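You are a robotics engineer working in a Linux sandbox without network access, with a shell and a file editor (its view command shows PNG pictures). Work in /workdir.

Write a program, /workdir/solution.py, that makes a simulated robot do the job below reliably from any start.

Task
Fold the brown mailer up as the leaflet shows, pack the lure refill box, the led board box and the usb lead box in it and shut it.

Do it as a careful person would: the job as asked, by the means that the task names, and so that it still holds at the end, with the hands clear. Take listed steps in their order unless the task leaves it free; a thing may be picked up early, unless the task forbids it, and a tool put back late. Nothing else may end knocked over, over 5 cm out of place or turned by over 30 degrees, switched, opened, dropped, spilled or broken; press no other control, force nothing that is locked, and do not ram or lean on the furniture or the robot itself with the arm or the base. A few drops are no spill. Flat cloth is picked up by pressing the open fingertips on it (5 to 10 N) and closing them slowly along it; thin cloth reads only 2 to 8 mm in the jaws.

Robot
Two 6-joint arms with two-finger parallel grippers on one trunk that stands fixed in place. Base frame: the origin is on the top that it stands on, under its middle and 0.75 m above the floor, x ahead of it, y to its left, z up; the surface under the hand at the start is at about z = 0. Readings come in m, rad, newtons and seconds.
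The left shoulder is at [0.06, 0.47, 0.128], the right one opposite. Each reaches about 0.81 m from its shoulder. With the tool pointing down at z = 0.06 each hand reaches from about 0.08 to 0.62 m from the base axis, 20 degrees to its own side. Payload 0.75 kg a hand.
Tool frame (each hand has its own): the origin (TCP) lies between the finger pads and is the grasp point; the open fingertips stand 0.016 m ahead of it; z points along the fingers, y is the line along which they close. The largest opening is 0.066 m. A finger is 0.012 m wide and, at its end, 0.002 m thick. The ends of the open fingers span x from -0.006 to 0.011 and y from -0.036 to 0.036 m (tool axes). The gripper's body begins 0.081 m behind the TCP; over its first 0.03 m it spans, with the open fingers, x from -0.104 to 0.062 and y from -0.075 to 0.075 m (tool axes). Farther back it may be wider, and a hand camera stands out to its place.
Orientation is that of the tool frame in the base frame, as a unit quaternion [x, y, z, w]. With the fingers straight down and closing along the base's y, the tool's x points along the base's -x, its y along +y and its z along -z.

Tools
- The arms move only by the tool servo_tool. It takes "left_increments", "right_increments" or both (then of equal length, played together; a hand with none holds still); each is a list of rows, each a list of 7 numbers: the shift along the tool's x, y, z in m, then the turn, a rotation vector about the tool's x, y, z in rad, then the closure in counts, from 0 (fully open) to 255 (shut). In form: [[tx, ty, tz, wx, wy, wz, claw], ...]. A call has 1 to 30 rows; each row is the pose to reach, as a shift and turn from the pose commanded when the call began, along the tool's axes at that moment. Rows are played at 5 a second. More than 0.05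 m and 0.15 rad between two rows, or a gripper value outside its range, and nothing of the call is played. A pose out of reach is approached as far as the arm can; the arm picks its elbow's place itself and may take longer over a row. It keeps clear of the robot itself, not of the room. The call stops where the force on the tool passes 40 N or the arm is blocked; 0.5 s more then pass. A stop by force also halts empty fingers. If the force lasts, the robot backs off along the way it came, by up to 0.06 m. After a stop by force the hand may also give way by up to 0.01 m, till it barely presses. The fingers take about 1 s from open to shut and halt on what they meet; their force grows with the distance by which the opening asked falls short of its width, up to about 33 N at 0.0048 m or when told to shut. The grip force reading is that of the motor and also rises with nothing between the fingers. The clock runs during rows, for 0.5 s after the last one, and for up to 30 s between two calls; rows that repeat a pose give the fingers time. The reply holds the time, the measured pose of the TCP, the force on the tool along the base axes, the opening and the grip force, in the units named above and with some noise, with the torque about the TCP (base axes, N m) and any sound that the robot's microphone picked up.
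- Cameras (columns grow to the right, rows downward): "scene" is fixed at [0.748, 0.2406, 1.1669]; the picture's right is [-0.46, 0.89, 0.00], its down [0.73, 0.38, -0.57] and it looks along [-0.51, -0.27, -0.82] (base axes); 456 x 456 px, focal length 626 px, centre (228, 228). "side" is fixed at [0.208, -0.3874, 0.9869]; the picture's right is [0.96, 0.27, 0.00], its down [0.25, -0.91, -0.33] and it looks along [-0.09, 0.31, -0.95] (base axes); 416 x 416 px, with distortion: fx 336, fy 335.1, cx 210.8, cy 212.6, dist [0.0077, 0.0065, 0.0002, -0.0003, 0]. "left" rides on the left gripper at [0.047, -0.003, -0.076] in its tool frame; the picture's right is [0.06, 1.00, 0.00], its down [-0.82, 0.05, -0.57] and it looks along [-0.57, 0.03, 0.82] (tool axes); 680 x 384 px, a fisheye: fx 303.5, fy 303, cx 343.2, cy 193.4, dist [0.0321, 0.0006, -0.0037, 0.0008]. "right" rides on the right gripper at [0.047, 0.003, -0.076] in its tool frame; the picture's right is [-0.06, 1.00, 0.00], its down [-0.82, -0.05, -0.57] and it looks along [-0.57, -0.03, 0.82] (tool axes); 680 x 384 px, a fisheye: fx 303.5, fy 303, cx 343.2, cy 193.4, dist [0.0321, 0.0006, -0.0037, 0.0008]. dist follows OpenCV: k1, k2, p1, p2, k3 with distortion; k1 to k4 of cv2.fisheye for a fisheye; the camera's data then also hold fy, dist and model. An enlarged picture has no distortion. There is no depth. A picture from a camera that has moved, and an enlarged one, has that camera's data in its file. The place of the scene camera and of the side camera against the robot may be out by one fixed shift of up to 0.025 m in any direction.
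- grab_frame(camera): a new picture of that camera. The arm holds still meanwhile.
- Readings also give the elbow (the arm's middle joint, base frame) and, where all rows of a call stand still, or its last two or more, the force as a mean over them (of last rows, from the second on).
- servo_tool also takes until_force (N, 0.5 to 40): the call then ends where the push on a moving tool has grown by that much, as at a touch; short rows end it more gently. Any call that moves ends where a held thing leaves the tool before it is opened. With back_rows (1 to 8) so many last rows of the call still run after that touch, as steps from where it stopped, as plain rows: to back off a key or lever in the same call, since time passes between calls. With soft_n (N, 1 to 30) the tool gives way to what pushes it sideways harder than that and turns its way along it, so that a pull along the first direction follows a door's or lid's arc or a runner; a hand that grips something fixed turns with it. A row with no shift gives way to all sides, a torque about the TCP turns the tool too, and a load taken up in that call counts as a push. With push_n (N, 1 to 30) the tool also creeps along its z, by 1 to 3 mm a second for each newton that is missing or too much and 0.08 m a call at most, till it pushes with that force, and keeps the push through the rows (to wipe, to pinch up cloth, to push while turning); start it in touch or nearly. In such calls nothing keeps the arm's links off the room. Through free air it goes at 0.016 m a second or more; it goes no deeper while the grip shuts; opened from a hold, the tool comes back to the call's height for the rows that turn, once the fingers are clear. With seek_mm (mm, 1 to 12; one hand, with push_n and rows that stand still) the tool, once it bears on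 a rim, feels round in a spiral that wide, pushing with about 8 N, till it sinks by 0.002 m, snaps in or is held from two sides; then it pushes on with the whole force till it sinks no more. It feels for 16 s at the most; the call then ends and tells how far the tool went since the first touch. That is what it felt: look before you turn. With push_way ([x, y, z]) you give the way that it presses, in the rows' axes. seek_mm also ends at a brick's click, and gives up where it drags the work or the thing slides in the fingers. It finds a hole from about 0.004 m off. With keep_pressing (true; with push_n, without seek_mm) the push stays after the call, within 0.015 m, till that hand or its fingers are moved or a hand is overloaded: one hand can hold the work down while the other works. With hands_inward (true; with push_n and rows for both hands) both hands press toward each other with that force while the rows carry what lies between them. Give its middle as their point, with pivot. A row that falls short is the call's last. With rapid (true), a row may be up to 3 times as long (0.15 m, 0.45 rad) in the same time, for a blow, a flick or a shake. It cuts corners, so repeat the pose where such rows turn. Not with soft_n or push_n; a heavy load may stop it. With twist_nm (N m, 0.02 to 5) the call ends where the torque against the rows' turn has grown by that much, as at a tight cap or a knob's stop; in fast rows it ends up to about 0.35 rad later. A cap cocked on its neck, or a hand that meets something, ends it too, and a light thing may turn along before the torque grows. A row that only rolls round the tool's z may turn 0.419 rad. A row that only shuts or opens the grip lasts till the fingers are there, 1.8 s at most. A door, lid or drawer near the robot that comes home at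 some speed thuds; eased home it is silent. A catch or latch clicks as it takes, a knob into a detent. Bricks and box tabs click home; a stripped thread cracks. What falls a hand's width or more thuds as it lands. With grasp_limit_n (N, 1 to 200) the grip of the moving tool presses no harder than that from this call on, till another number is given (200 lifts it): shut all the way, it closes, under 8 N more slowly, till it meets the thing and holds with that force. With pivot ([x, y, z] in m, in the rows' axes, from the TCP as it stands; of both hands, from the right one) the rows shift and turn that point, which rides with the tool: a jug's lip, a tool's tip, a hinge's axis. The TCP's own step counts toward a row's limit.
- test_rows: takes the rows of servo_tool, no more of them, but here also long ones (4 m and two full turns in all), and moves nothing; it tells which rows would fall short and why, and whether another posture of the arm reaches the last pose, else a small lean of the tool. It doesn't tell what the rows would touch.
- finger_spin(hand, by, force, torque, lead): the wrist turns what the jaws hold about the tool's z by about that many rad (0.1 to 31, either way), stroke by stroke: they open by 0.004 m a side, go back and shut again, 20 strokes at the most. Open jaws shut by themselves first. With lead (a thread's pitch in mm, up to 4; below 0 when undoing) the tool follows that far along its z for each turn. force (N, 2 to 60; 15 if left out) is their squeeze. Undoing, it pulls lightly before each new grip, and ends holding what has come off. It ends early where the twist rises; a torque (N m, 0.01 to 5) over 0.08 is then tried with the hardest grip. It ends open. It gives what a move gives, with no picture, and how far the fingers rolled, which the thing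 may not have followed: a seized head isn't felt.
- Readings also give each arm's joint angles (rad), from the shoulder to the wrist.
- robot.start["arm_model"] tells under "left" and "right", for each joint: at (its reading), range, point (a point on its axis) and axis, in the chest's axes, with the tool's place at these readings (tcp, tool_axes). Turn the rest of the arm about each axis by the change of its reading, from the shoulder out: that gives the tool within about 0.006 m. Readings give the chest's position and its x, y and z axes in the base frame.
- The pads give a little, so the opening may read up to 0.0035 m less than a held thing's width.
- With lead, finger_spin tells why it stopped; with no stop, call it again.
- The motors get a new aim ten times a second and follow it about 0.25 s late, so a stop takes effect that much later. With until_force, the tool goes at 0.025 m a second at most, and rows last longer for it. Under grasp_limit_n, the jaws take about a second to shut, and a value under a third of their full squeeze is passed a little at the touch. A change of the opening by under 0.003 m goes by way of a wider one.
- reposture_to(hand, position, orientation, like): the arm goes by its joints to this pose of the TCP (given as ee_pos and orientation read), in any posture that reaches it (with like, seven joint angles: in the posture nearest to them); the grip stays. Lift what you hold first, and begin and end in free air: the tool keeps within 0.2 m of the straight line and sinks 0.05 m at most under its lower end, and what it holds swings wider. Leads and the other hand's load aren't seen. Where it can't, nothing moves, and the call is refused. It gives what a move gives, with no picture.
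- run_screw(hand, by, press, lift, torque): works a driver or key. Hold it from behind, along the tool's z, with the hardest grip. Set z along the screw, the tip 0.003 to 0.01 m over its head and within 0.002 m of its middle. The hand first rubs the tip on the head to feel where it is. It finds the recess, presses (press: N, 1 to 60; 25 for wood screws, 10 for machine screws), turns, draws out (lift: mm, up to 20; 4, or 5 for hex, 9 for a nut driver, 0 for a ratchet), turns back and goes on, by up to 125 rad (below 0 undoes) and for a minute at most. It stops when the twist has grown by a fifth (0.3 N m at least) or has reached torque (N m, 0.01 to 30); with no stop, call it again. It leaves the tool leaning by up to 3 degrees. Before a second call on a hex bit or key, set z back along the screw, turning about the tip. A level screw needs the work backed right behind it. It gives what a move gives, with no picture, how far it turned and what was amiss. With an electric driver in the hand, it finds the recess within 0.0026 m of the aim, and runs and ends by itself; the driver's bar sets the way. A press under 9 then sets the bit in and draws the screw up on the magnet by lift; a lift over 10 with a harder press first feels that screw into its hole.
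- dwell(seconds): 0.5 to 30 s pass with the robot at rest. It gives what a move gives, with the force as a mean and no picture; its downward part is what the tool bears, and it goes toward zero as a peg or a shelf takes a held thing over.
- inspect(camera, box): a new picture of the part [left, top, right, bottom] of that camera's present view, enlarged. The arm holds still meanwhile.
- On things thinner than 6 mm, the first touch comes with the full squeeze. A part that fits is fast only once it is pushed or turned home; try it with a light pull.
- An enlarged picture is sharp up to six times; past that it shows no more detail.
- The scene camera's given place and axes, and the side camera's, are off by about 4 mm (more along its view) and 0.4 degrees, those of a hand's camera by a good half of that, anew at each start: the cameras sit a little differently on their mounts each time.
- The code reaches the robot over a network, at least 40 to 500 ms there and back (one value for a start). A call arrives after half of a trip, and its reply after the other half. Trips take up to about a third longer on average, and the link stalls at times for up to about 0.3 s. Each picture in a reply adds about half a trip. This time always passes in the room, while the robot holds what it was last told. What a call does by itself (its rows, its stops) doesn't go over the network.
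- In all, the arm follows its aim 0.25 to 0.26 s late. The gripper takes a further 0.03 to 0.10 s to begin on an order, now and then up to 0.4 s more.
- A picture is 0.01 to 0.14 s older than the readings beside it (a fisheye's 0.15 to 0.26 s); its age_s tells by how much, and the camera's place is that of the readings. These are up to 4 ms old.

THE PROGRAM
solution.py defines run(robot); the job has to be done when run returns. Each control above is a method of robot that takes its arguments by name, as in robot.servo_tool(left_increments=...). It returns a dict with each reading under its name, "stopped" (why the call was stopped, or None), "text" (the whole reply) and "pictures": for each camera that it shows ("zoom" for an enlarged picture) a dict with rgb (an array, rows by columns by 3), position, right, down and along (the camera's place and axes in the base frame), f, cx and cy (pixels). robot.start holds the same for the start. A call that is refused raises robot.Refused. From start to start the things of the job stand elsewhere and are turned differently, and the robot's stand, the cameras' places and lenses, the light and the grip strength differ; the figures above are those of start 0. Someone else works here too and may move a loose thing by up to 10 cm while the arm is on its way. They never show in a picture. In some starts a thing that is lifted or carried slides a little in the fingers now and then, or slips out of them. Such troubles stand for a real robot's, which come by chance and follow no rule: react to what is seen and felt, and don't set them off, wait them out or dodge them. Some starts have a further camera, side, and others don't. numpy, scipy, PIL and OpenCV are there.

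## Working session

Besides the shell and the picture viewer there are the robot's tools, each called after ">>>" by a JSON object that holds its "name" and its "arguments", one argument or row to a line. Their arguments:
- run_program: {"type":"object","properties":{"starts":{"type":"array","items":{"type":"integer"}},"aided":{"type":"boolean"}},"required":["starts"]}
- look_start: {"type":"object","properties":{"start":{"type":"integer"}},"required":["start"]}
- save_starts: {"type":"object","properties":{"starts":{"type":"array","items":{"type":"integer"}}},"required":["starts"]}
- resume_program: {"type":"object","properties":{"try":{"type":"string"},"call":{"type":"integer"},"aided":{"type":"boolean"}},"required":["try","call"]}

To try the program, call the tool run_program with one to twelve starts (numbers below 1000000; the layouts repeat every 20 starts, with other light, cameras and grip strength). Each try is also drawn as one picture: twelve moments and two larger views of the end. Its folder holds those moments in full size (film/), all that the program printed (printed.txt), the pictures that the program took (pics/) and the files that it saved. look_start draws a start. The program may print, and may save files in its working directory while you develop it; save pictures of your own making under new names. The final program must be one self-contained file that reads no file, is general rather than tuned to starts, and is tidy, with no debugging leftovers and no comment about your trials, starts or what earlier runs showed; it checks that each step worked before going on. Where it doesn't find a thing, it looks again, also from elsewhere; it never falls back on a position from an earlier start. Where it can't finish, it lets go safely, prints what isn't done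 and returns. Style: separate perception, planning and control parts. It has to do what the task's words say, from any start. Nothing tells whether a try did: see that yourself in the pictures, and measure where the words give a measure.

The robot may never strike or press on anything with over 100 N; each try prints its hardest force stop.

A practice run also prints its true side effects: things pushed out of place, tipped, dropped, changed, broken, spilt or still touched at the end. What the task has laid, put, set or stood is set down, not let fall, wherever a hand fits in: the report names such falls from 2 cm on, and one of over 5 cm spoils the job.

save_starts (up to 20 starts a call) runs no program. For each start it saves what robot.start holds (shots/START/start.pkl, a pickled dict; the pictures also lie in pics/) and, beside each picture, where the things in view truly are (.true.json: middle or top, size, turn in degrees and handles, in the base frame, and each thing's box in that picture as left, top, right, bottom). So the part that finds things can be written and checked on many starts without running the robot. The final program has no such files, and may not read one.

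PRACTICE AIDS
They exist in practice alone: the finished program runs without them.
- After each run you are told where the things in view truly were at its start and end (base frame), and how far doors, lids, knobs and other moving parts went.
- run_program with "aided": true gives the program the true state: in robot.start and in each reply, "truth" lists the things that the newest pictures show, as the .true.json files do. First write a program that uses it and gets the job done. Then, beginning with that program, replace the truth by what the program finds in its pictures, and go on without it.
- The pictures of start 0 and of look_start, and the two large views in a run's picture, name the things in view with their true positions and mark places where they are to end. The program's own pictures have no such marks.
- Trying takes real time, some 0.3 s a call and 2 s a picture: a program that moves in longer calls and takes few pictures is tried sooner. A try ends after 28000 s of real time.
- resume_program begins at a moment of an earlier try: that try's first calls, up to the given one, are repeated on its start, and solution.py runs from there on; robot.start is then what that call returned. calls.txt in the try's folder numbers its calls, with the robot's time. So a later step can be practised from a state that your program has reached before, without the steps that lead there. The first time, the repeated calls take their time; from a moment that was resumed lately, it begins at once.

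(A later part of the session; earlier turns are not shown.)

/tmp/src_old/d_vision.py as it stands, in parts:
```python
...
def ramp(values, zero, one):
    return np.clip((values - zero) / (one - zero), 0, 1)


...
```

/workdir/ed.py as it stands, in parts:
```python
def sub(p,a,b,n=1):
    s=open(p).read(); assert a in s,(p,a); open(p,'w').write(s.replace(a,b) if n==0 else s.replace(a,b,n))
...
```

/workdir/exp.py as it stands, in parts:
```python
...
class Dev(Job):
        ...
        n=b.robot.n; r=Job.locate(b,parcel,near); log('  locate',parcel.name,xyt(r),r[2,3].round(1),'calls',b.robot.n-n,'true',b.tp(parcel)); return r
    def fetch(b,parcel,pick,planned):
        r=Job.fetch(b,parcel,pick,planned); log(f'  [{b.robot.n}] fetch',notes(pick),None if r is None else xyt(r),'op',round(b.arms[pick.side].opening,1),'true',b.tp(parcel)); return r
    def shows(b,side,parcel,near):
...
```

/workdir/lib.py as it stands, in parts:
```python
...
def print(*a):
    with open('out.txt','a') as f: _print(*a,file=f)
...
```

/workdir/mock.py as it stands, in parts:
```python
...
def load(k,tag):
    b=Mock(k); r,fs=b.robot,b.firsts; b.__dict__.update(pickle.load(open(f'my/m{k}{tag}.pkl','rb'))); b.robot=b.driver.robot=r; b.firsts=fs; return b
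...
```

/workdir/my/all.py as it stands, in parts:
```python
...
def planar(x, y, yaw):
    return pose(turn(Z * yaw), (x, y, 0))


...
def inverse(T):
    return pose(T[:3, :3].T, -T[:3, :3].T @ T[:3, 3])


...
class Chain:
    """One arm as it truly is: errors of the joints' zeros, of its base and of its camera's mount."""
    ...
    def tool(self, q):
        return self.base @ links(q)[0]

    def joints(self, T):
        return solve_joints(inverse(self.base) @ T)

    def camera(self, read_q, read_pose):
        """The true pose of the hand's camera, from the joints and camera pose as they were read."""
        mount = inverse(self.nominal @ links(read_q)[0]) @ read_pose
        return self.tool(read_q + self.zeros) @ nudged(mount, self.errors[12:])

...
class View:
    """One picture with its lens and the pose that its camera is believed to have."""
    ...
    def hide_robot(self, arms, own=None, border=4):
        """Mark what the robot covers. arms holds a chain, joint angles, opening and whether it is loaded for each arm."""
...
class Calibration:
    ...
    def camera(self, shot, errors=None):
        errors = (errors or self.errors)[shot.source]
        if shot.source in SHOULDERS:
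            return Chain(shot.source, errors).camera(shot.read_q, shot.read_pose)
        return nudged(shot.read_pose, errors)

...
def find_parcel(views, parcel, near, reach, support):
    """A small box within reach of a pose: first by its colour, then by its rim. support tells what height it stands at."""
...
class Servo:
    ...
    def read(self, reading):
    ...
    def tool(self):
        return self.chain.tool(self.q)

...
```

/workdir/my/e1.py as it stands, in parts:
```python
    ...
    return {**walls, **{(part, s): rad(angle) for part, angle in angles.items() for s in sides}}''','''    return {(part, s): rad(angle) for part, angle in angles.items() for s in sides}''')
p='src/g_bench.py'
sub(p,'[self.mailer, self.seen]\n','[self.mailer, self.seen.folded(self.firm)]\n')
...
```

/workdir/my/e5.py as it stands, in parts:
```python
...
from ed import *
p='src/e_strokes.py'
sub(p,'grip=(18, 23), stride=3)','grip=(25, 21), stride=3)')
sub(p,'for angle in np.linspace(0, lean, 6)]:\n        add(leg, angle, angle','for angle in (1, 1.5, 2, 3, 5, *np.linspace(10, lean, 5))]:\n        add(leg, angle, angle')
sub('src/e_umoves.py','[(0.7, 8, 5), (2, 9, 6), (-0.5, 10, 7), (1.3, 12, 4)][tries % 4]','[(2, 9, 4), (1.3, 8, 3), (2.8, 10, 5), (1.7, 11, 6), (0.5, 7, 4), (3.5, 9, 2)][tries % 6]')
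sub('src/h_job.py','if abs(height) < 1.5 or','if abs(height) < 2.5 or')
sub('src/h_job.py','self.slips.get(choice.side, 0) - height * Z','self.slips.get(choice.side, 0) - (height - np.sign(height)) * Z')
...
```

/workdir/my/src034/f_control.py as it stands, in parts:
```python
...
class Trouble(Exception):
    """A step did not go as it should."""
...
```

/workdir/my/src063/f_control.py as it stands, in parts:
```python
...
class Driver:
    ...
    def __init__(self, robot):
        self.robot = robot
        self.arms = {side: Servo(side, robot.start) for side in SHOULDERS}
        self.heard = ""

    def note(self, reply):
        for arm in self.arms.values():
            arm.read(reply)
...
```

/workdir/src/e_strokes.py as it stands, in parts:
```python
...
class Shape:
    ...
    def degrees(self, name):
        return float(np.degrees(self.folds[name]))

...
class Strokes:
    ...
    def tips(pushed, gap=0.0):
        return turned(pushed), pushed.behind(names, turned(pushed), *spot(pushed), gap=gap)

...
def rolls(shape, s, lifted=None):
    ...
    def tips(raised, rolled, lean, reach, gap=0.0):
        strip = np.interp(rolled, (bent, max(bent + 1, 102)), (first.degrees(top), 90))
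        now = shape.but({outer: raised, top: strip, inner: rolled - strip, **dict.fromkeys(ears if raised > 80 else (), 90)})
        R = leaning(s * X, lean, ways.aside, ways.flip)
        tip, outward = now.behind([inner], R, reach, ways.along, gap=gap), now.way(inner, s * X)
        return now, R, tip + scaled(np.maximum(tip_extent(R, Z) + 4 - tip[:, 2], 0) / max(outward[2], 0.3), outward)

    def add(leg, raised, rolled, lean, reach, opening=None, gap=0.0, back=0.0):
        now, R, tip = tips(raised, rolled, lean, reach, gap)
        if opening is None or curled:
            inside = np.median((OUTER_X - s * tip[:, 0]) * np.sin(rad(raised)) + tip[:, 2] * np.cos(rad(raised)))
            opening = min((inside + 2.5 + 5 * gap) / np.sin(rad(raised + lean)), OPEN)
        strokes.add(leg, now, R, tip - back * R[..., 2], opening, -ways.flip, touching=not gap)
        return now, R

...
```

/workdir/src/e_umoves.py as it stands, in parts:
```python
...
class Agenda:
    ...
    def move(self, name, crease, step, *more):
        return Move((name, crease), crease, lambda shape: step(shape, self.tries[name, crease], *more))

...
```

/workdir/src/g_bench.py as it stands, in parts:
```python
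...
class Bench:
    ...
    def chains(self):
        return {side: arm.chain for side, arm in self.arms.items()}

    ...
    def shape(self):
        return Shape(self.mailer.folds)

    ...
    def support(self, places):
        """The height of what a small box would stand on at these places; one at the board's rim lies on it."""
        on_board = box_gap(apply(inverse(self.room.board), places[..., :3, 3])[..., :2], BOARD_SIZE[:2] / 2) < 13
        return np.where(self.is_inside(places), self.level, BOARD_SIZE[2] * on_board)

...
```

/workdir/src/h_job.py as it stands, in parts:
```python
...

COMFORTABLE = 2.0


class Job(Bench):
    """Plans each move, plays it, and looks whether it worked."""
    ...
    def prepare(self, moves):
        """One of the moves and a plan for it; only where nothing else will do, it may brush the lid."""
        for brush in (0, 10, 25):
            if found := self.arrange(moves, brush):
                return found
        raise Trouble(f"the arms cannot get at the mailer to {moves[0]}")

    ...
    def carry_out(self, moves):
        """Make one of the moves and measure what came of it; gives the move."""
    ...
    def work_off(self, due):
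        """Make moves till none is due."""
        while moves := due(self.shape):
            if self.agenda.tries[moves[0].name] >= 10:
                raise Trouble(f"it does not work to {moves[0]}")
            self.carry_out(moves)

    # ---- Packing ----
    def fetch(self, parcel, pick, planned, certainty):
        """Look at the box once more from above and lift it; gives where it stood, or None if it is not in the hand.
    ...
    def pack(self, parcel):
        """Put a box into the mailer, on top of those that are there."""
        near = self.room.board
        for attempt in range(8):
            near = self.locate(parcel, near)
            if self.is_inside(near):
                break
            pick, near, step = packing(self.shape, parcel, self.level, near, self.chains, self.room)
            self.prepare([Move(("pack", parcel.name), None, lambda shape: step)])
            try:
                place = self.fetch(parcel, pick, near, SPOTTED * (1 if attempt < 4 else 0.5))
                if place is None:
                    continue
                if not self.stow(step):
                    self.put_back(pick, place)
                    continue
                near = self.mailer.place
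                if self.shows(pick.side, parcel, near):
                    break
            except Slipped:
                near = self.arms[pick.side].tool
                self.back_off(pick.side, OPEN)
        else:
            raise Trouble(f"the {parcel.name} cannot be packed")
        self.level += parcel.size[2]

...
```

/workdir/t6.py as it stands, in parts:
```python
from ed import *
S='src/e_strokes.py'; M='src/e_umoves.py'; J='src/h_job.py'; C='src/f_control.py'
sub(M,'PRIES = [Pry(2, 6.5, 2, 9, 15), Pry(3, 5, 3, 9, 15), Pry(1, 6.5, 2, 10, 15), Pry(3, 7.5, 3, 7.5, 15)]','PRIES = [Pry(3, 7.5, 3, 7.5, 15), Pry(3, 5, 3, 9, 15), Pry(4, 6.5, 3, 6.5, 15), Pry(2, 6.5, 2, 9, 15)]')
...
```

View /workdir/my/g.png

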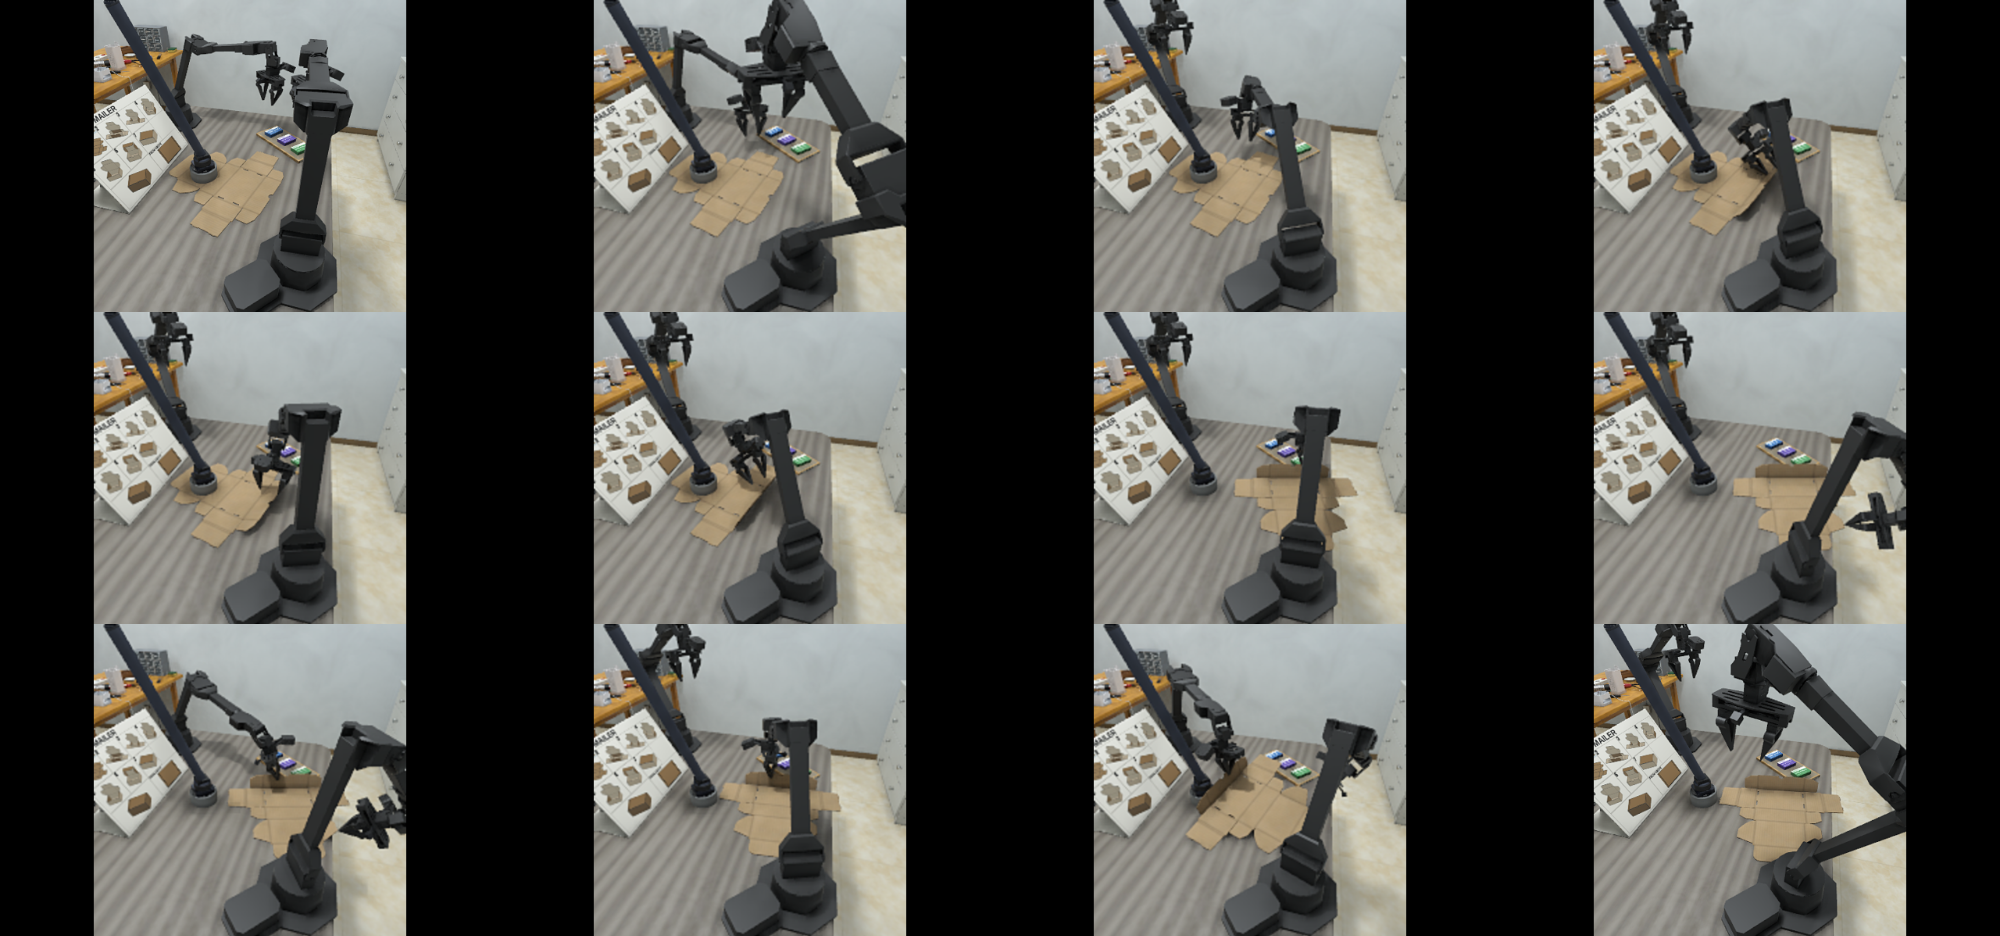

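```bash
cd /workdir; cat > /tmp/e2.py <<'EOF'
import sys; sys.path.insert(0,'/workdir')
from ed import *
S='src/e_strokes.py'; U='src/e_umoves.py'; B='src/g_bench.py'; J='src/h_job.py'; C='src/f_control.py'
sub(S,'''        now, R, tip = tips(raised, rolled, lean, reach, gap)
        if opening is None or curled:''','''        lean += curled * 10 * ramp(raised, 90, 55)
        now, R, tip = tips(raised, rolled, lean, reach, gap)
        if opening is None or curled:''')
sub(C,'''        self.heard = ""

    def note(self, reply):
''','''        self.heard, self.time = "", robot.start["time"]

    def note(self, reply):
        self.time = reply["time"]
''')
sub(J,"COMFORTABLE = 2.0\n","COMFORTABLE = 2.0\nPATIENCE = 1650\n")
sub(J,'''        for brush in (0, 10, 25):
''','''        if self.driver.time > PATIENCE:
            raise Trouble(f"after {PATIENCE} seconds it is still due to {moves[0]}")
        for brush in (0, 10, 25):
''')
sub('exp.py',"def fetch(b,parcel,pick,planned):\n        r=Job.fetch(b,parcel,pick,planned)","def fetch(b,parcel,pick,planned,c):\n        r=Job.fetch(b,parcel,pick,planned,c)")
EOF
python3 /tmp/e2.py; grep -n '"time"\|time=' mock.py harness.py dev.py | head -5; (N=1 timeout 170 python3 mock.py 15 > /tmp/m15.txt 2>&1 &); python3 /tmp/t1.py | tail -15; ls runs/063_start66/pics | wc -l;  ls runs/063_start66/pics | tail -12; sed -n '/^class View/,/def project/p' src/d_vision.py
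```

```text
('roll', ('inner', -1)) (np.float64(1.44), ['R:alo=-24,asi=0,fli=-1', 'L:alo=-45,asi=-24,fli=1'])
10
    hover [[-174.0, 44.0], [-138.0, 97.0]] 65
    near [[-149.0, 27.0], [-113.0, 81.0]] 65
    raise [[-123.0, 39.0], [-98.0, 73.0]] 42
    raise [[-116.0, 40.0], [-89.0, 72.0]] 42
    raise [[-109.0, 40.0], [-80.0, 71.0]] 42
    raise [[-102.0, 39.0], [-71.0, 68.0]] 43
    raise [[-96.0, 36.0], [-63.0, 65.0]] 44
    fold [[-96.0, 40.0], [-62.0, 63.0]] 40
    fold [[-96.0, 40.0], [-63.0, 62.0]] 40
    fold [[-96.0, 39.0], [-63.0, 61.0]] 40
    fold [[-96.0, 41.0], [-59.0, 57.0]] 40
    finish [[-97.0, 34.0], [-57.0, 44.0]] 41
    finish [[-97.0, 25.0], [-58.0, 29.0]] 38
744
736_scene.json
736_scene.png
737_right.json
737_right.png
738_left.json
738_left.png
739_side.json
739_side.png
741_right.json
741_right.png
744_zoom.json
744_zoom.png
class View:
    """One picture with its lens and the pose that its camera is believed to have."""

    def __init__(self, picture, source=None, read_q=None):
        self.source, self.read_q = source, read_q
        self.rgb = picture["rgb"].astype(np.float32)
        self.focal = vec(picture["f"], picture.get("fy", picture["f"]))
        self.centre = vec(picture["cx"], picture["cy"]) - 0.5
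        self.dist = picture.get("dist")
        self.fisheye = picture.get("model") == "fisheye"
        u, _, vt = np.linalg.svd(np.column_stack([picture[k] for k in ("right", "down", "along")]))
        self.pose = self.read_pose = pose(u @ vt, 1000 * np.asarray(picture["position"]))
        self.size = self.rgb.shape[1::-1]
        smooth = cv2.GaussianBlur(self.rgb, (0, 0), 0.8) + 8
        self.light = np.log(smooth.mean(2))
        self.brown = np.log(smooth[..., 0] / smooth[..., 2])
        self.green = np.log(smooth[..., 1] / np.sqrt(smooth[..., 0] * smooth[..., 2]))
        self.usable = cv2.erode((smooth.max(2) > 22).astype(np.uint8), np.ones((5, 5)))

    def project(self, points, camera=None):
```

```bash
cd /workdir; cat > /tmp/t3.py <<'EOF'
import sys,json; sys.path.insert(0,'/workdir')
from exp import *
P=builtins.print
b,_=pickle.load(open('runs/063_start66/st/387.pkl','rb'))
f='runs/063_start66/pics/741_right'
pic=json.load(open(f+'.json')); pic['rgb']=cv2.imread(f+'.png')[...,::-1]
v=View(pic,'right'); w=b.firsts['right']
mount=inverse(Chain('right').tool(w.read_q))@w.read_pose
v.read_q=Chain('right').joints(v.read_pose@inverse(mount)); v.pose=b.calibration.camera(v)
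ch=b.chains['right']; v.hide_robot([(ch,v.read_q+ch.zeros,66,False)],'right')
for name,sup in (('new',b.support),('zero',lambda p:0*b.support(p))):
    r=find_parcel([v],PARCELS[2],planar(251,20,rad(12)),24,sup); P(name,r.score,xyt(r.place),r.place[2,3])
P(xyt(b.room.board),BOARD_SIZE)
EOF
python3 /tmp/t3.py; cat /tmp/m15.txt | tail -5; cat runs/063_start66/pics/741_right.json | head -c 100; python3 -c "
import pickle,glob
d=pickle.load(open(glob.glob('shots/*/start.pkl')[0],'rb')); print([k for k in d][:8], d['time'])"; grep -n "\['time'\]\|\[\"time\"\]\|get('time'" *.py | grep -v solution | head
```

```text
new 0.56016785 [248.9  20.4  12.3] 12.0
zero 0.47492996 [250.2  19.1  10.9] 0.0
[182.3 161.8  52.6] [130. 280.  12.]
15 ok [183.6 -32.2 -93.8] slides 8 sim 709 cpu 29 0.7 1.6 1.9 1.2 0.8 1.8 1.3 2.3 0.4 0.7 1.9 1.3 0.7 |6| 0.0 0.0 0.0 |7| 1.7 0.0 0.8 1.5
{"position": [0.2535, 0.0351, 0.2024], "right": [0.9948, 0.0909, -0.0438], "down": [0.0984, -0.9697,['stopped', 'text', 'time', 'left_ee_pos', 'left_orientation', 'left_force', 'left_torque', 'left_opening'] 0.0
harness.py:13:        s.robot=robot; s.start=robot.start; s.Refused=robot.Refused; s.n=n; s.truth={}; s.see(robot.start); s.t=robot.start.get('time',0); s.verbose=True; s.until=s.t+1500; s.real=time.time()+3600
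harness.py:20:            s.n+=1; r=s.last=getattr(s.robot,name)(**k); s.see(r); s.t=r.get('time',s.t)
lib.py:79:        print(f'[{s.n}] {tag} {h} t={s.last["time"]} p',np.round(p*1000,1),'err',np.round((p-c)*1000,1),'rerr',np.round(np.degrees(rv(R@C.T)),1),'F',s.last.get(h+'_mean force',s.last[h+'_force']),'op',s.last[h+'_opening'])
```

View /workdir/runs/063_start66/pics/741_right.png

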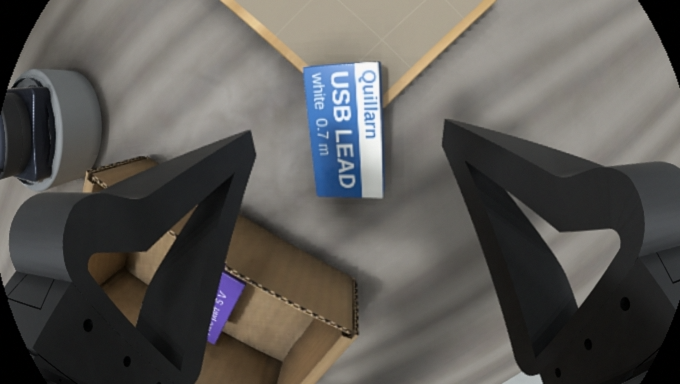

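```bash
cd /workdir; cat src/*.py > /tmp/final.py; python3 -m py_compile /tmp/final.py && echo ok; python3 -m pyflakes /tmp/final.py 2>&1 | head; wc /tmp/final.py; grep -n "open(\|print(\|pickle\|truth\|TODO\|trial\|debug" /tmp/final.py; sed -n 1,45p /tmp/final.py; grep -n "^PARCELS" -A5 /tmp/final.py; cat mkall.py | head -40
```

```text
ok
python3.13: No module named pyflakes
  3020  18712 154922 /tmp/final.py
695:        trials = [fit_outline(views, lambda y: unpack(fit.x + y * axis), np.ones(1), (14, 7, 3), vec(angle)) for angle in turns]
696:        best = max(trials, key=lambda trial: (trial.met - 0.3 * trial.due) @ carried)
2125:    trial = stows(shape, parcel, level, GRASPS)
2126:    strokes = picks(parcel, GRASPS[[trial.sound(i) for i in range(len(GRASPS))]])
3016:            print(f"Held up: {trouble}.")
3019:            return print("The mailer is folded up, packed and shut.")
3020:    print(f"Not done: {'; '.join(name for name, _ in steps)}.")
"""Fold a roll-end mailer from its flat blank, pack three small boxes in it and shut it.

Lengths are in millimetres and angles in radians, unless a name or call says degrees.
Poses are 4 x 4 matrices in the robot's base frame.
"""
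import contextlib
import functools
import heapq
import itertools
import re
from collections import Counter, namedtuple

import cv2
import numpy as np
from scipy import ndimage, optimize, sparse
from scipy.sparse import csgraph
from scipy.spatial.distance import cdist
from scipy.spatial.transform import Rotation


class Trouble(Exception):
    """A step did not go as it should."""


# ======================================================================================
# Geometry
# ======================================================================================

X, Y, Z = np.eye(3)
rad = np.radians


def vec(*values):
    return np.array(values, float)


def unit(v):
    v = np.asarray(v, float)
    return v / (np.linalg.norm(v, axis=-1, keepdims=True) + 1e-12)


def scaled(factors, vectors):
    return np.asarray(factors)[..., None] * vectors


808:PARCELS = [Parcel("lure refill box", vec(46, 75, 16), vec(-0.25, 0.97)),
809-           Parcel("led board box", vec(50, 70, 16), vec(-0.65, -0.76)),
810-           Parcel("usb lead box", vec(42, 80, 17), vec(-0.99, 0.12))]
811-
812-
813-def contrast(view, pattern, places):
"""one-file practice build with logging"""
import glob,sys,re
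src=''.join(open(f).read() for f in sorted(glob.glob('/workdir/src/*.py')))
dev=src+'''
import glob,pickle,os,sys
np.set_printoptions(precision=2,suppress=True,linewidth=160)
def xyt(T): return vec(T[0,3],T[1,3],np.degrees(heading(T))).round(1)
'''
exp=open('/workdir/exp.py').read()
exp=exp[:exp.index('    def key(b)')]+"    def survey(b): Job.survey(b); mark(b,'cal')\n"+exp[exp.index('    def calibrate(b)'):]
har=open('/workdir/harness.py').read()
har=har[:har.index("    b,tr=pickle.load")]+har[har.index('def keep('):]
open('/workdir/solution.py','w').write(f'''import sys,types,time
for name,text in (('dev',{dev!r}),('harness',{har!r}),('exp',{exp!r})):
    sys.modules[name]=types.ModuleType(name); exec(compile(text,name,'exec'),sys.modules[name].__dict__)
from exp import *
@guarded
def run(robot):
    b=begin(robot,cls=Dev); b.robot.real=time.time()+{int(sys.argv[1])*60}
    b.patience={{('lift','front'):7,'pry up':12,('lift','back'):6,'roll':5,'fold':6,'seat':6,'close':5,'right':6}}; b.robot.until=2500
    b.snaps=set(); dev.Job=lambda robot: b
    dev.run(b.robot); b.snap(); mark(b,'END '+believed(b.mailer))
''')
open('/workdir/my/all.py','w').write(src)
```

```bash
cd /workdir; python3 - <<'EOF'
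import sys; sys.path.insert(0,'/workdir')
from ed import *
J='src/h_job.py'
if 'Tried to' not in open(J).read():
    sub(J,'''            self.carry_out(moves)
''','''            move = self.carry_out(moves)
            print(f"Tried to {move}: its crease rests at {self.shape.degrees(move.crease):.0f} degrees.")
''')
    sub(J,'''            except Slipped:
''','''            except Slipped as slip:
                print(f"Held up: {slip}.")
''')
EOF
cp solution.py my/solution063.py; cat src/*.py > solution.py; python3 -m py_compile solution.py && echo ok; rm -rf my/src064; cp -r src my/src064; N=1 timeout 80 python3 mock.py 12 2>&1 | tail -4; tail -5 solution.py
```

```text
ok
Tried to fold the left wing: its crease rests at 92 degrees.
Tried to fold the tuck: its crease rests at 47 degrees.
Tried to close the lid: its crease rests at 98 degrees.
12 ok [329.6  36.5 108.2] slides 10 sim 741 cpu 38 0.9 0.6 0.5 0.0 1.0 1.5 1.3 1.5 0.6 0.7 1.8 0.9 0.2 |7| 0.0 0.0 0.0 |8| 0.2 0.0 1.0 1.1
            print(f"Held up: {trouble}.")
            job.stand_down()
        else:
            return print("The mailer is folded up, packed and shut.")
    print(f"Not done: {'; '.join(name for name, _ in steps)}.")
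```

>>> {"name": "run_program", "arguments": {
  "starts": [61,75,67,73,52,57,62,68,71,76],
  "aided": false
}}

```text
start 61: the program ran to its end; ended at 1085 s after 537 calls; force stops 3, the hardest at 44 N; side effects: none; picture: runs/064_start61/film.png
truly, at the start (base frame, m): brown mailer middle [0.091, -0.124, 0.002], turned 31.0 degrees; lure refill box middle [0.415, -0.066, 0.02], turned 2.0 degrees; brown mailer inside top [0.089, -0.12, 0.003], turned 31.0 degrees; led board box middle [0.407, 0.021, 0.02], turned 6.0 degrees; usb lead box middle [0.398, 0.109, 0.021], turned 9.0 degrees; spares board middle [0.407, 0.021, 0.006], turned 6.0 degrees; brown mailer right front ear middle [0.234, -0.14, 0.002], turned to -0.0 degrees (shut 90.0, open 0.0); brown mailer right inner wall middle [0.259, -0.025, 0.002], turned to 0.0 degrees (shut 90.0, open 0.0); brown mailer right wall top middle [0.229, -0.043, 0.002], turned to 0.0 degrees (shut 90.0, open 0.0); brown mailer front wall middle [0.136, -0.199, 0.002], turned to 0.0 degrees (shut 90.0, open 0.0); brown mailer right outer wall middle [0.199, -0.06, 0.002], turned to -0.0 degrees (shut 90.0, open 0.0); brown mailer right back ear middle [0.146, 0.009, 0.002], turned to 0.0 degrees (shut 90.0, open 0.0); brown mailer right lid wing middle [0.093, 0.08, 0.002], turned to 0.0 degrees (shut 90.0, open 0.0); brown mailer left front ear middle [0.036, -0.257, 0.002], turned to -0.0 degrees (shut 90.0, open 0.0); brown mailer back wall middle [0.047, -0.048, 0.002], turned to -0.0 degrees (shut 90.0, open 0.0); brown mailer lid middle [0.003, 0.026, 0.002], turned to -0.0 degrees (shut 90.0, open 0.0)
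truly, at the end (base frame, m): brown mailer middle [0.19, 0.139, 0.002], turned -160.0 degrees; lure refill box middle [0.188, 0.138, 0.011], turned -71.0 degrees; brown mailer inside top [0.191, 0.135, 0.003], turned -160.0 degrees; led board box middle [0.188, 0.136, 0.027], turned -71.0 degrees; usb lead box middle [0.189, 0.134, 0.044], turned -71.0 degrees; brown mailer front wall middle [0.171, 0.192, 0.033], turned to 89.1 degrees (shut 90.0, open 0.0); brown mailer lid middle [0.19, 0.138, 0.062], turned to 91.3 degrees (shut 90.0, open 0.0); brown mailer tuck flap middle [0.172, 0.189, 0.032], turned to 88.3 degrees (shut 90.0, open 0.0); brown mailer right wall top middle [0.105, 0.108, 0.065], turned to 80.2 degrees (shut 90.0, open 0.0); brown mailer left wall top middle [0.275, 0.169, 0.065], turned to 80.8 degrees (shut 90.0, open 0.0); brown mailer right front ear middle [0.094, 0.138, 0.032], turned to 89.5 degrees (shut 90.0, open 0.0); brown mailer left front ear middle [0.264, 0.199, 0.032], turned to 89.5 degrees (shut 90.0, open 0.0); brown mailer right lid wing middle [0.115, 0.111, 0.039], turned to 94.7 degrees (shut 90.0, open 0.0); brown mailer left lid wing middle [0.266, 0.165, 0.039], turned to 93.8 degrees (shut 90.0, open 0.0); brown mailer right inner wall middle [0.108, 0.11, 0.035], turned to 99.0 degrees (shut 90.0, open 0.0); brown mailer right outer wall middle [0.102, 0.107, 0.033], turned to 89.6 degrees (shut 90.0, open 0.0)
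truly, parts that move: brown mailer right front ear turns from 90 (shut) to 0 (open) degrees: -0 at the start, -6 to 167 on the way, 89.5 at the end; brown mailer right inner wall turns from 90 (shut) to 0 (open) degrees: 0 at the start, 0 to 100.6 on the way, 99 at the end; brown mailer right wall top turns from 90 (shut) to 0 (open) degrees: 0 at the start, 0 to 96.8 on the way, 80.2 at the end; brown mailer front wall turns from 90 (shut) to 0 (open) degrees: 0 at the start, 0 to 137.8 on the way, 89.1 at the end; brown mailer right outer wall turns from 90 (shut) to 0 (open) degrees: -0 at the start, -0.1 to 90.4 on the way, 89.6 at the end; brown mailer right back ear turns from 90 (shut) to 0 (open) degrees: 0 at the start, -28 to 168.2 on the way, 89.5 at the end; brown mailer right lid wing turns from 90 (shut) to 0 (open) degrees: 0 at the start, -21.4 to 162 on the way, 94.7 at the end; brown mailer left front ear turns from 90 (shut) to 0 (open) degrees: -0 at the start, -6 to 172 on the way, 89.5 at the end
Tried to pry up the front: its crease rests at 10 degrees.
Tried to lift the front: its crease rests at 20 degrees.
Tried to lift the front: its crease rests at 23 degrees.
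Tried to lift the front: its crease rests at 46 degrees.
Tried to lift the front: its crease rests at 48 degrees.
Tried to lift the front: its crease rests at 66 degrees.
Tried to overfold the front: its crease rests at 83 degrees.
Tried to lift the back: its crease rests at 38 degrees.
Tried to overfold the back: its crease rests at 68 degrees.
Tried to overfold the back: its crease rests at 88 degrees.
Tried to fold the left back ear: its crease rests at 90 degrees.
Tried to fold the left front ear: its crease rests at 94 degrees.
Tried to fold the right back ear: its crease rests at 90 degrees.
Tried to fold the right front ear: its crease rests at 93 degrees.
Tried to right the back: its crease rests at 90 degrees.
Tried to unfold the left wing: its crease rests at 3 degrees.
Tried to roll the left inner: its crease rests at 99 degrees.
Tried to roll the right inner: its crease rests at 99 degrees.
Tried to fold the right wing: its crease rests at 95 degrees.
Tried to fold the left wing: its crease rests at 94 degrees.
Tried to fold the tuck: its crease rests at 46 degrees.
Tried to close the lid: its crease rests at 88 degrees.
The mailer is folded up, packed and shut.

start 75: the program ran to its end; ended at 1326 s after 638 calls; force stops 7, the hardest at 47 N; side effects: none; picture: runs/064_start75/film.png
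truly, at the start (base frame, m): brown mailer middle [0.077, -0.215, 0.002], turned 10.0 degrees; lure refill box middle [0.349, 0.145, 0.02], turned -141.0 degrees; brown mailer inside top [0.076, -0.211, 0.003], turned 10.0 degrees; led board box middle [0.409, 0.08, 0.02], turned -137.0 degrees; usb lead box middle [0.468, 0.016, 0.021], turned -134.0 degrees; spares board middle [0.409, 0.08, 0.006], turned -137.0 degrees; brown mailer right lid wing middle [0.151, -0.024, 0.002], turned to 0.0 degrees (shut 90.0, open 0.0); brown mailer right back ear middle [0.175, -0.11, 0.002], turned to 0.0 degrees (shut 90.0, open 0.0); brown mailer right inner wall middle [0.268, -0.181, 0.002], turned to 0.0 degrees (shut 90.0, open 0.0); brown mailer right wall top middle [0.234, -0.187, 0.002], turned to 0.0 degrees (shut 90.0, open 0.0); brown mailer right outer wall middle [0.2, -0.193, 0.002], turned to -0.0 degrees (shut 90.0, open 0.0); brown mailer right front ear middle [0.205, -0.28, 0.002], turned to -0.0 degrees (shut 90.0, open 0.0); brown mailer lid middle [0.047, -0.043, 0.002], turned to -0.0 degrees (shut 90.0, open 0.0); brown mailer tuck flap middle [0.033, 0.039, 0.002], turned to -0.0 degrees (shut 90.0, open 0.0); brown mailer back wall middle [0.062, -0.128, 0.002], turned to -0.0 degrees (shut 90.0, open 0.0); brown mailer front wall middle [0.092, -0.301, 0.002], turned to 0.0 degrees (shut 90.0, open 0.0)
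truly, at the end (base frame, m): brown mailer middle [0.223, -0.042, 0.078], turned 91.0 degrees; lure refill box middle [0.349, 0.145, 0.02], turned -141.0 degrees; brown mailer inside top [0.226, -0.042, 0.081], turned 91.0 degrees; led board box middle [0.409, 0.08, 0.02], turned -137.0 degrees; usb lead box middle [0.468, 0.016, 0.021], turned -134.0 degrees; brown mailer right inner wall middle [0.222, 0.152, 0.077], turned to 0.9 degrees (shut 90.0, open 0.0); brown mailer left wall top middle [0.252, -0.194, 0.067], turned to 29.6 degrees (shut 90.0, open 0.0); brown mailer left outer wall middle [0.237, -0.164, 0.073], turned to 24.8 degrees (shut 90.0, open 0.0); brown mailer right wall top middle [0.221, 0.118, 0.078], turned to 0.9 degrees (shut 90.0, open 0.0); brown mailer left back ear middle [0.263, -0.132, 0.094], turned to 89.2 degrees (shut 90.0, open 0.0); brown mailer left inner wall middle [0.276, -0.176, 0.056], turned to 75.5 degrees (shut 90.0, open 0.0); brown mailer right outer wall middle [0.222, 0.083, 0.078], turned to 0.4 degrees (shut 90.0, open 0.0); brown mailer left front ear middle [0.24, -0.134, 0.038], turned to 85.5 degrees (shut 90.0, open 0.0); brown mailer right back ear middle [0.261, 0.049, 0.094], turned to 88.8 degrees (shut 90.0, open 0.0); brown mailer back wall middle [0.274, -0.041, 0.116], turned to 92.3 degrees (shut 90.0, open 0.0); brown mailer left lid wing middle [0.352, -0.145, 0.074], turned to 13.6 degrees (shut 90.0, open 0.0)
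truly, parts that move: brown mailer right lid wing turns from 90 (shut) to 0 (open) degrees: 0 at the start, 0 to 1.2 on the way, 0.5 at the end; brown mailer right back ear turns from 90 (shut) to 0 (open) degrees: 0 at the start, -63.7 to 165.7 on the way, 88.8 at the end; brown mailer right inner wall turns from 90 (shut) to 0 (open) degrees: 0 at the start, -0.6 to 1.1 on the way, 0.9 at the end; brown mailer right wall top turns from 90 (shut) to 0 (open) degrees: 0 at the start, -0.9 to 1.4 on the way, 0.9 at the end; brown mailer right outer wall turns from 90 (shut) to 0 (open) degrees: -0 at the start, -0.9 to 2.5 on the way, 0.4 at the end; brown mailer right front ear turns from 90 (shut) to 0 (open) degrees: -0 at the start, -12.6 to 169 on the way, 90.3 at the end; brown mailer lid turns from 90 (shut) to 0 (open) degrees: -0 at the start, -11.1 to 9.5 on the way, -0.4 at the end; brown mailer tuck flap turns from 90 (shut) to 0 (open) degrees: -0 at the start, -0.1 to -0 on the way, -0.1 at the end
Tried to pry up the front: its crease rests at 12 degrees.
Tried to lift the front: its crease rests at 22 degrees.
Tried to lift the front: its crease rests at 45 degrees.
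Tried to lift the front: its crease rests at 45 degrees.
Tried to lift the front: its crease rests at 45 degrees.
Tried to lift the front: its crease rests at 67 degrees.
Tried to overfold the front: its crease rests at 83 degrees.
Tried to lift the back: its crease rests at 41 degrees.
Tried to overfold the back: its crease rests at 95 degrees.
Tried to fold the right back ear: its crease rests at 91 degrees.
Tried to fold the left back ear: its crease rests at 77 degrees.
Tried to fold the left back ear: its crease rests at 94 degrees.
Tried to fold the left front ear: its crease rests at 91 degrees.
Tried to fold the right front ear: its crease rests at 93 degrees.
Tried to unfold the left wing: its crease rests at 5 degrees.
Tried to right the back: its crease rests at 94 degrees.
Tried to roll the left inner: its crease rests at 60 degrees.
Tried to unfold the left wing: its crease rests at 0 degrees.
Tried to right the back: its crease rests at 91 degrees.
Tried to roll the left inner: its crease rests at 64 degrees.
Tried to roll the left inner: its crease rests at 67 degrees.
Tried to roll the left inner: its crease rests at 68 degrees.
Tried to roll the left inner: its crease rests at 65 degrees.
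Tried to roll the left inner: its crease rests at 68 degrees.
Tried to roll the left inner: its crease rests at 69 degrees.
Held up: the mailer cannot be made out.
Held up: the mailer cannot be made out.
Held up: the mailer cannot be made out.
Held up: the mailer cannot be made out.
Not done: fold up the mailer's walls; pack the lure refill box; pack the led board box; pack the usb lead box; shut the mailer.

start 67: the program ran to its end; ended at 1154 s after 481 calls; force stops 0; side effects: none; picture: runs/064_start67/film.png
truly, at the start (base frame, m): brown mailer middle [0.073, -0.231, 0.002], turned 20.0 degrees; lure refill box middle [0.295, 0.182, 0.02], turned 127.0 degrees; brown mailer inside top [0.072, -0.227, 0.003], turned 20.0 degrees; led board box middle [0.228, 0.125, 0.02], turned 131.0 degrees; usb lead box middle [0.161, 0.068, 0.021], turned 134.0 degrees; spares board middle [0.228, 0.125, 0.006], turned 131.0 degrees; brown mailer right inner wall middle [0.255, -0.165, 0.002], turned to 0.0 degrees (shut 90.0, open 0.0); brown mailer right lid wing middle [0.112, -0.03, 0.002], turned to 0.0 degrees (shut 90.0, open 0.0); brown mailer right back ear middle [0.152, -0.11, 0.002], turned to 0.0 degrees (shut 90.0, open 0.0); brown mailer right wall top middle [0.223, -0.176, 0.002], turned to 0.0 degrees (shut 90.0, open 0.0); brown mailer right outer wall middle [0.19, -0.188, 0.002], turned to -0.0 degrees (shut 90.0, open 0.0); brown mailer lid middle [0.014, -0.067, 0.002], turned to -0.0 degrees (shut 90.0, open 0.0); brown mailer back wall middle [0.043, -0.148, 0.002], turned to -0.0 degrees (shut 90.0, open 0.0); brown mailer right front ear middle [0.211, -0.273, 0.002], turned to -0.0 degrees (shut 90.0, open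 0.0); brown mailer tuck flap middle [-0.015, 0.011, 0.002], turned to -0.0 degrees (shut 90.0, open 0.0); brown mailer front wall middle [0.103, -0.313, 0.002], turned to 0.0 degrees (shut 90.0, open 0.0)
truly, at the end (base frame, m): brown mailer middle [0.21, -0.193, 0.002], turned -26.0 degrees; lure refill box middle [0.211, -0.19, 0.011], turned 64.0 degrees; brown mailer inside top [0.212, -0.189, 0.003], turned -26.0 degrees; led board box middle [0.211, -0.191, 0.027], turned 65.0 degrees; usb lead box middle [0.213, -0.189, 0.044], turned 65.0 degrees; brown mailer lid middle [0.21, -0.192, 0.062], turned to 91.2 degrees (shut 90.0, open 0.0); brown mailer front wall middle [0.185, -0.244, 0.033], turned to 89.1 degrees (shut 90.0, open 0.0); brown mailer left wall top middle [0.129, -0.154, 0.065], turned to 80.3 degrees (shut 90.0, open 0.0); brown mailer tuck flap middle [0.187, -0.241, 0.032], turned to 88.3 degrees (shut 90.0, open 0.0); brown mailer right wall top middle [0.291, -0.232, 0.064], turned to 91.3 degrees (shut 90.0, open 0.0); brown mailer left front ear middle [0.115, -0.182, 0.032], turned to 89.5 degrees (shut 90.0, open 0.0); brown mailer right front ear middle [0.277, -0.261, 0.032], turned to 89.5 degrees (shut 90.0, open 0.0); brown mailer left lid wing middle [0.139, -0.157, 0.039], turned to 95.6 degrees (shut 90.0, open 0.0); brown mailer right lid wing middle [0.282, -0.227, 0.039], turned to 94.9 degrees (shut 90.0, open 0.0); brown mailer left inner wall middle [0.132, -0.155, 0.035], turned to 99.0 degrees (shut 90.0, open 0.0); brown mailer left outer wall middle [0.126, -0.152, 0.033], turned to 89.6 degrees (shut 90.0, open 0.0)
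truly, parts that move: brown mailer right inner wall turns from 90 (shut) to 0 (open) degrees: 0 at the start, -0.2 to 102.4 on the way, 88 at the end; brown mailer right lid wing turns from 90 (shut) to 0 (open) degrees: 0 at the start, 0 to 161.3 on the way, 94.9 at the end; brown mailer right back ear turns from 90 (shut) to 0 (open) degrees: 0 at the start, -43.1 to 161.6 on the way, 89.5 at the end; brown mailer right wall top turns from 90 (shut) to 0 (open) degrees: 0 at the start, 0 to 99 on the way, 91.3 at the end; brown mailer right outer wall turns from 90 (shut) to 0 (open) degrees: -0 at the start, -0.2 to 90.4 on the way, 89.6 at the end; brown mailer lid turns from 90 (shut) to 0 (open) degrees: -0 at the start, -2.6 to 91.3 on the way, 91.2 at the end; brown mailer back wall turns from 90 (shut) to 0 (open) degrees: -0 at the start, -0.4 to 152 on the way, 91.2 at the end; brown mailer right front ear turns from 90 (shut) to 0 (open) degrees: -0 at the start, -12.4 to 167.8 on the way, 89.5 at the end
Tried to pry up the front: its crease rests at 15 degrees.
Tried to lift the front: its crease rests at 29 degrees.
Tried to lift the front: its crease rests at 50 degrees.
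Tried to lift the front: its crease rests at 69 degrees.
Tried to overfold the front: its crease rests at 84 degrees.
Tried to lift the back: its crease rests at 41 degrees.
Tried to overfold the back: its crease rests at 89 degrees.
Tried to fold the left back ear: its crease rests at 91 degrees.
Tried to fold the left front ear: its crease rests at 92 degrees.
Tried to fold the right back ear: its crease rests at 89 degrees.
Tried to fold the right front ear: its crease rests at 92 degrees.
Tried to right the back: its crease rests at 92 degrees.
Tried to roll the left inner: its crease rests at 100 degrees.
Tried to roll the right inner: its crease rests at 100 degrees.
Tried to fold the left wing: its crease rests at 96 degrees.
Tried to fold the right wing: its crease rests at 95 degrees.
Tried to fold the tuck: its crease rests at 42 degrees.
Tried to close the lid: its crease rests at 88 degrees.
The mailer is folded up, packed and shut.

start 73: the program ran to its end; ended at 1325 s after 684 calls; force stops 5, the hardest at 54 N; side effects: none; picture: runs/064_start73/film.png
truly, at the start (base frame, m): brown mailer middle [0.075, -0.229, 0.002], turned 18.0 degrees; lure refill box middle [0.137, 0.162, 0.02], turned -113.0 degrees; brown mailer inside top [0.074, -0.226, 0.003], turned 18.0 degrees; led board box middle [0.22, 0.132, 0.02], turned -109.0 degrees; usb lead box middle [0.303, 0.103, 0.021], turned -106.0 degrees; spares board middle [0.22, 0.132, 0.006], turned -109.0 degrees; brown mailer right lid wing middle [0.121, -0.031, 0.002], turned to 0.0 degrees (shut 90.0, open 0.0); brown mailer right inner wall middle [0.26, -0.169, 0.002], turned to 0.0 degrees (shut 90.0, open 0.0); brown mailer right back ear middle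 [0.158, -0.111, 0.002], turned to 0.0 degrees (shut 90.0, open 0.0); brown mailer right wall top middle [0.227, -0.18, 0.002], turned to 0.0 degrees (shut 90.0, open 0.0); brown mailer right front ear middle [0.212, -0.276, 0.002], turned to -0.0 degrees (shut 90.0, open 0.0); brown mailer right outer wall middle [0.194, -0.191, 0.002], turned to -0.0 degrees (shut 90.0, open 0.0); brown mailer lid middle [0.021, -0.064, 0.002], turned to -0.0 degrees (shut 90.0, open 0.0); brown mailer back wall middle [0.048, -0.146, 0.002], turned to -0.0 degrees (shut 90.0, open 0.0); brown mailer front wall middle [0.103, -0.313, 0.002], turned to 0.0 degrees (shut 90.0, open 0.0); brown mailer tuck flap middle [-0.005, 0.015, 0.002], turned to -0.0 degrees (shut 90.0, open 0.0)
truly, at the end (base frame, m): brown mailer middle [0.086, -0.173, 0.002], turned -51.0 degrees; lure refill box middle [0.086, -0.166, 0.011], turned -142.0 degrees; brown mailer inside top [0.09, -0.171, 0.003], turned -51.0 degrees; led board box middle [0.085, -0.166, 0.027], turned -142.0 degrees; usb lead box middle [0.088, -0.167, 0.044], turned 38.0 degrees; brown mailer right wall top middle [0.143, -0.244, 0.065], turned to 80.3 degrees (shut 90.0, open 0.0); brown mailer lid middle [0.087, -0.173, 0.062], turned to 91.2 degrees (shut 90.0, open 0.0); brown mailer right front ear middle [0.118, -0.263, 0.032], turned to 89.5 degrees (shut 90.0, open 0.0); brown mailer right lid wing middle [0.136, -0.234, 0.039], turned to 98.6 degrees (shut 90.0, open 0.0); brown mailer right inner wall middle [0.14, -0.241, 0.035], turned to 99.0 degrees (shut 90.0, open 0.0); brown mailer right outer wall middle [0.145, -0.246, 0.033], turned to 89.6 degrees (shut 90.0, open 0.0); brown mailer front wall middle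 [0.042, -0.209, 0.033], turned to 89.0 degrees (shut 90.0, open 0.0); brown mailer tuck flap middle [0.044, -0.207, 0.032], turned to 88.4 degrees (shut 90.0, open 0.0); brown mailer right back ear middle [0.167, -0.224, 0.031], turned to 89.5 degrees (shut 90.0, open 0.0); brown mailer left wall top middle [0.03, -0.103, 0.065], turned to 78.7 degrees (shut 90.0, open 0.0); brown mailer back wall middle [0.13, -0.138, 0.033], turned to 91.2 degrees (shut 90.0, open 0.0)
truly, parts that move: brown mailer right lid wing turns from 90 (shut) to 0 (open) degrees: 0 at the start, 0 to 166 on the way, 98.6 at the end; brown mailer right inner wall turns from 90 (shut) to 0 (open) degrees: 0 at the start, 0 to 109 on the way, 99 at the end; brown mailer right back ear turns from 90 (shut) to 0 (open) degrees: 0 at the start, -40.1 to 163.7 on the way, 89.5 at the end; brown mailer right wall top turns from 90 (shut) to 0 (open) degrees: 0 at the start, -0.2 to 95.6 on the way, 80.3 at the end; brown mailer right front ear turns from 90 (shut) to 0 (open) degrees: -0 at the start, -12.5 to 172 on the way, 89.5 at the end; brown mailer right outer wall turns from 90 (shut) to 0 (open) degrees: -0 at the start, -1.1 to 90.5 on the way, 89.6 at the end; brown mailer lid turns from 90 (shut) to 0 (open) degrees: -0 at the start, -10.3 to 91.2 on the way, 91.2 at the end; brown mailer back wall turns from 90 (shut) to 0 (open) degrees: -0 at the start, -3.5 to 151.2 on the way, 91.2 at the end
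Tried to pry up the front: its crease rests at 13 degrees.
Tried to lift the front: its crease rests at 20 degrees.
Tried to lift the front: its crease rests at 32 degrees.
Tried to lift the front: its crease rests at 51 degrees.
Tried to lift the front: its crease rests at 66 degrees.
Tried to overfold the front: its crease rests at 66 degrees.
Tried to overfold the front: its crease rests at 83 degrees.
Tried to lift the back: its crease rests at 0 degrees.
Tried to lift the back: its crease rests at 0 degrees.
Tried to lift the back: its crease rests at 0 degrees.
Tried to lift the back: its crease rests at 0 degrees.
Tried to lift the back: its crease rests at 41 degrees.
Tried to overfold the back: its crease rests at 89 degrees.
Tried to fold the left back ear: its crease rests at 89 degrees.
Tried to fold the left front ear: its crease rests at 93 degrees.
Tried to fold the right back ear: its crease rests at 90 degrees.
Tried to fold the right front ear: its crease rests at 44 degrees.
Tried to fold the right front ear: its crease rests at 98 degrees.
Tried to unfold the left wing: its crease rests at 4 degrees.
Tried to right the back: its crease rests at 90 degrees.
Tried to roll the left inner: its crease rests at 99 degrees.
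Tried to roll the right inner: its crease rests at 100 degrees.
Tried to fold the left wing: its crease rests at 97 degrees.
Tried to fold the right wing: its crease rests at 99 degrees.
Tried to fold the tuck: its crease rests at 43 degrees.
Tried to close the lid: its crease rests at 89 degrees.
The mailer is folded up, packed and shut.

start 52: the program ran to its end; ended at 1432 s after 592 calls; force stops 1, the hardest at 44 N; side effects: none; picture: runs/064_start52/film.png
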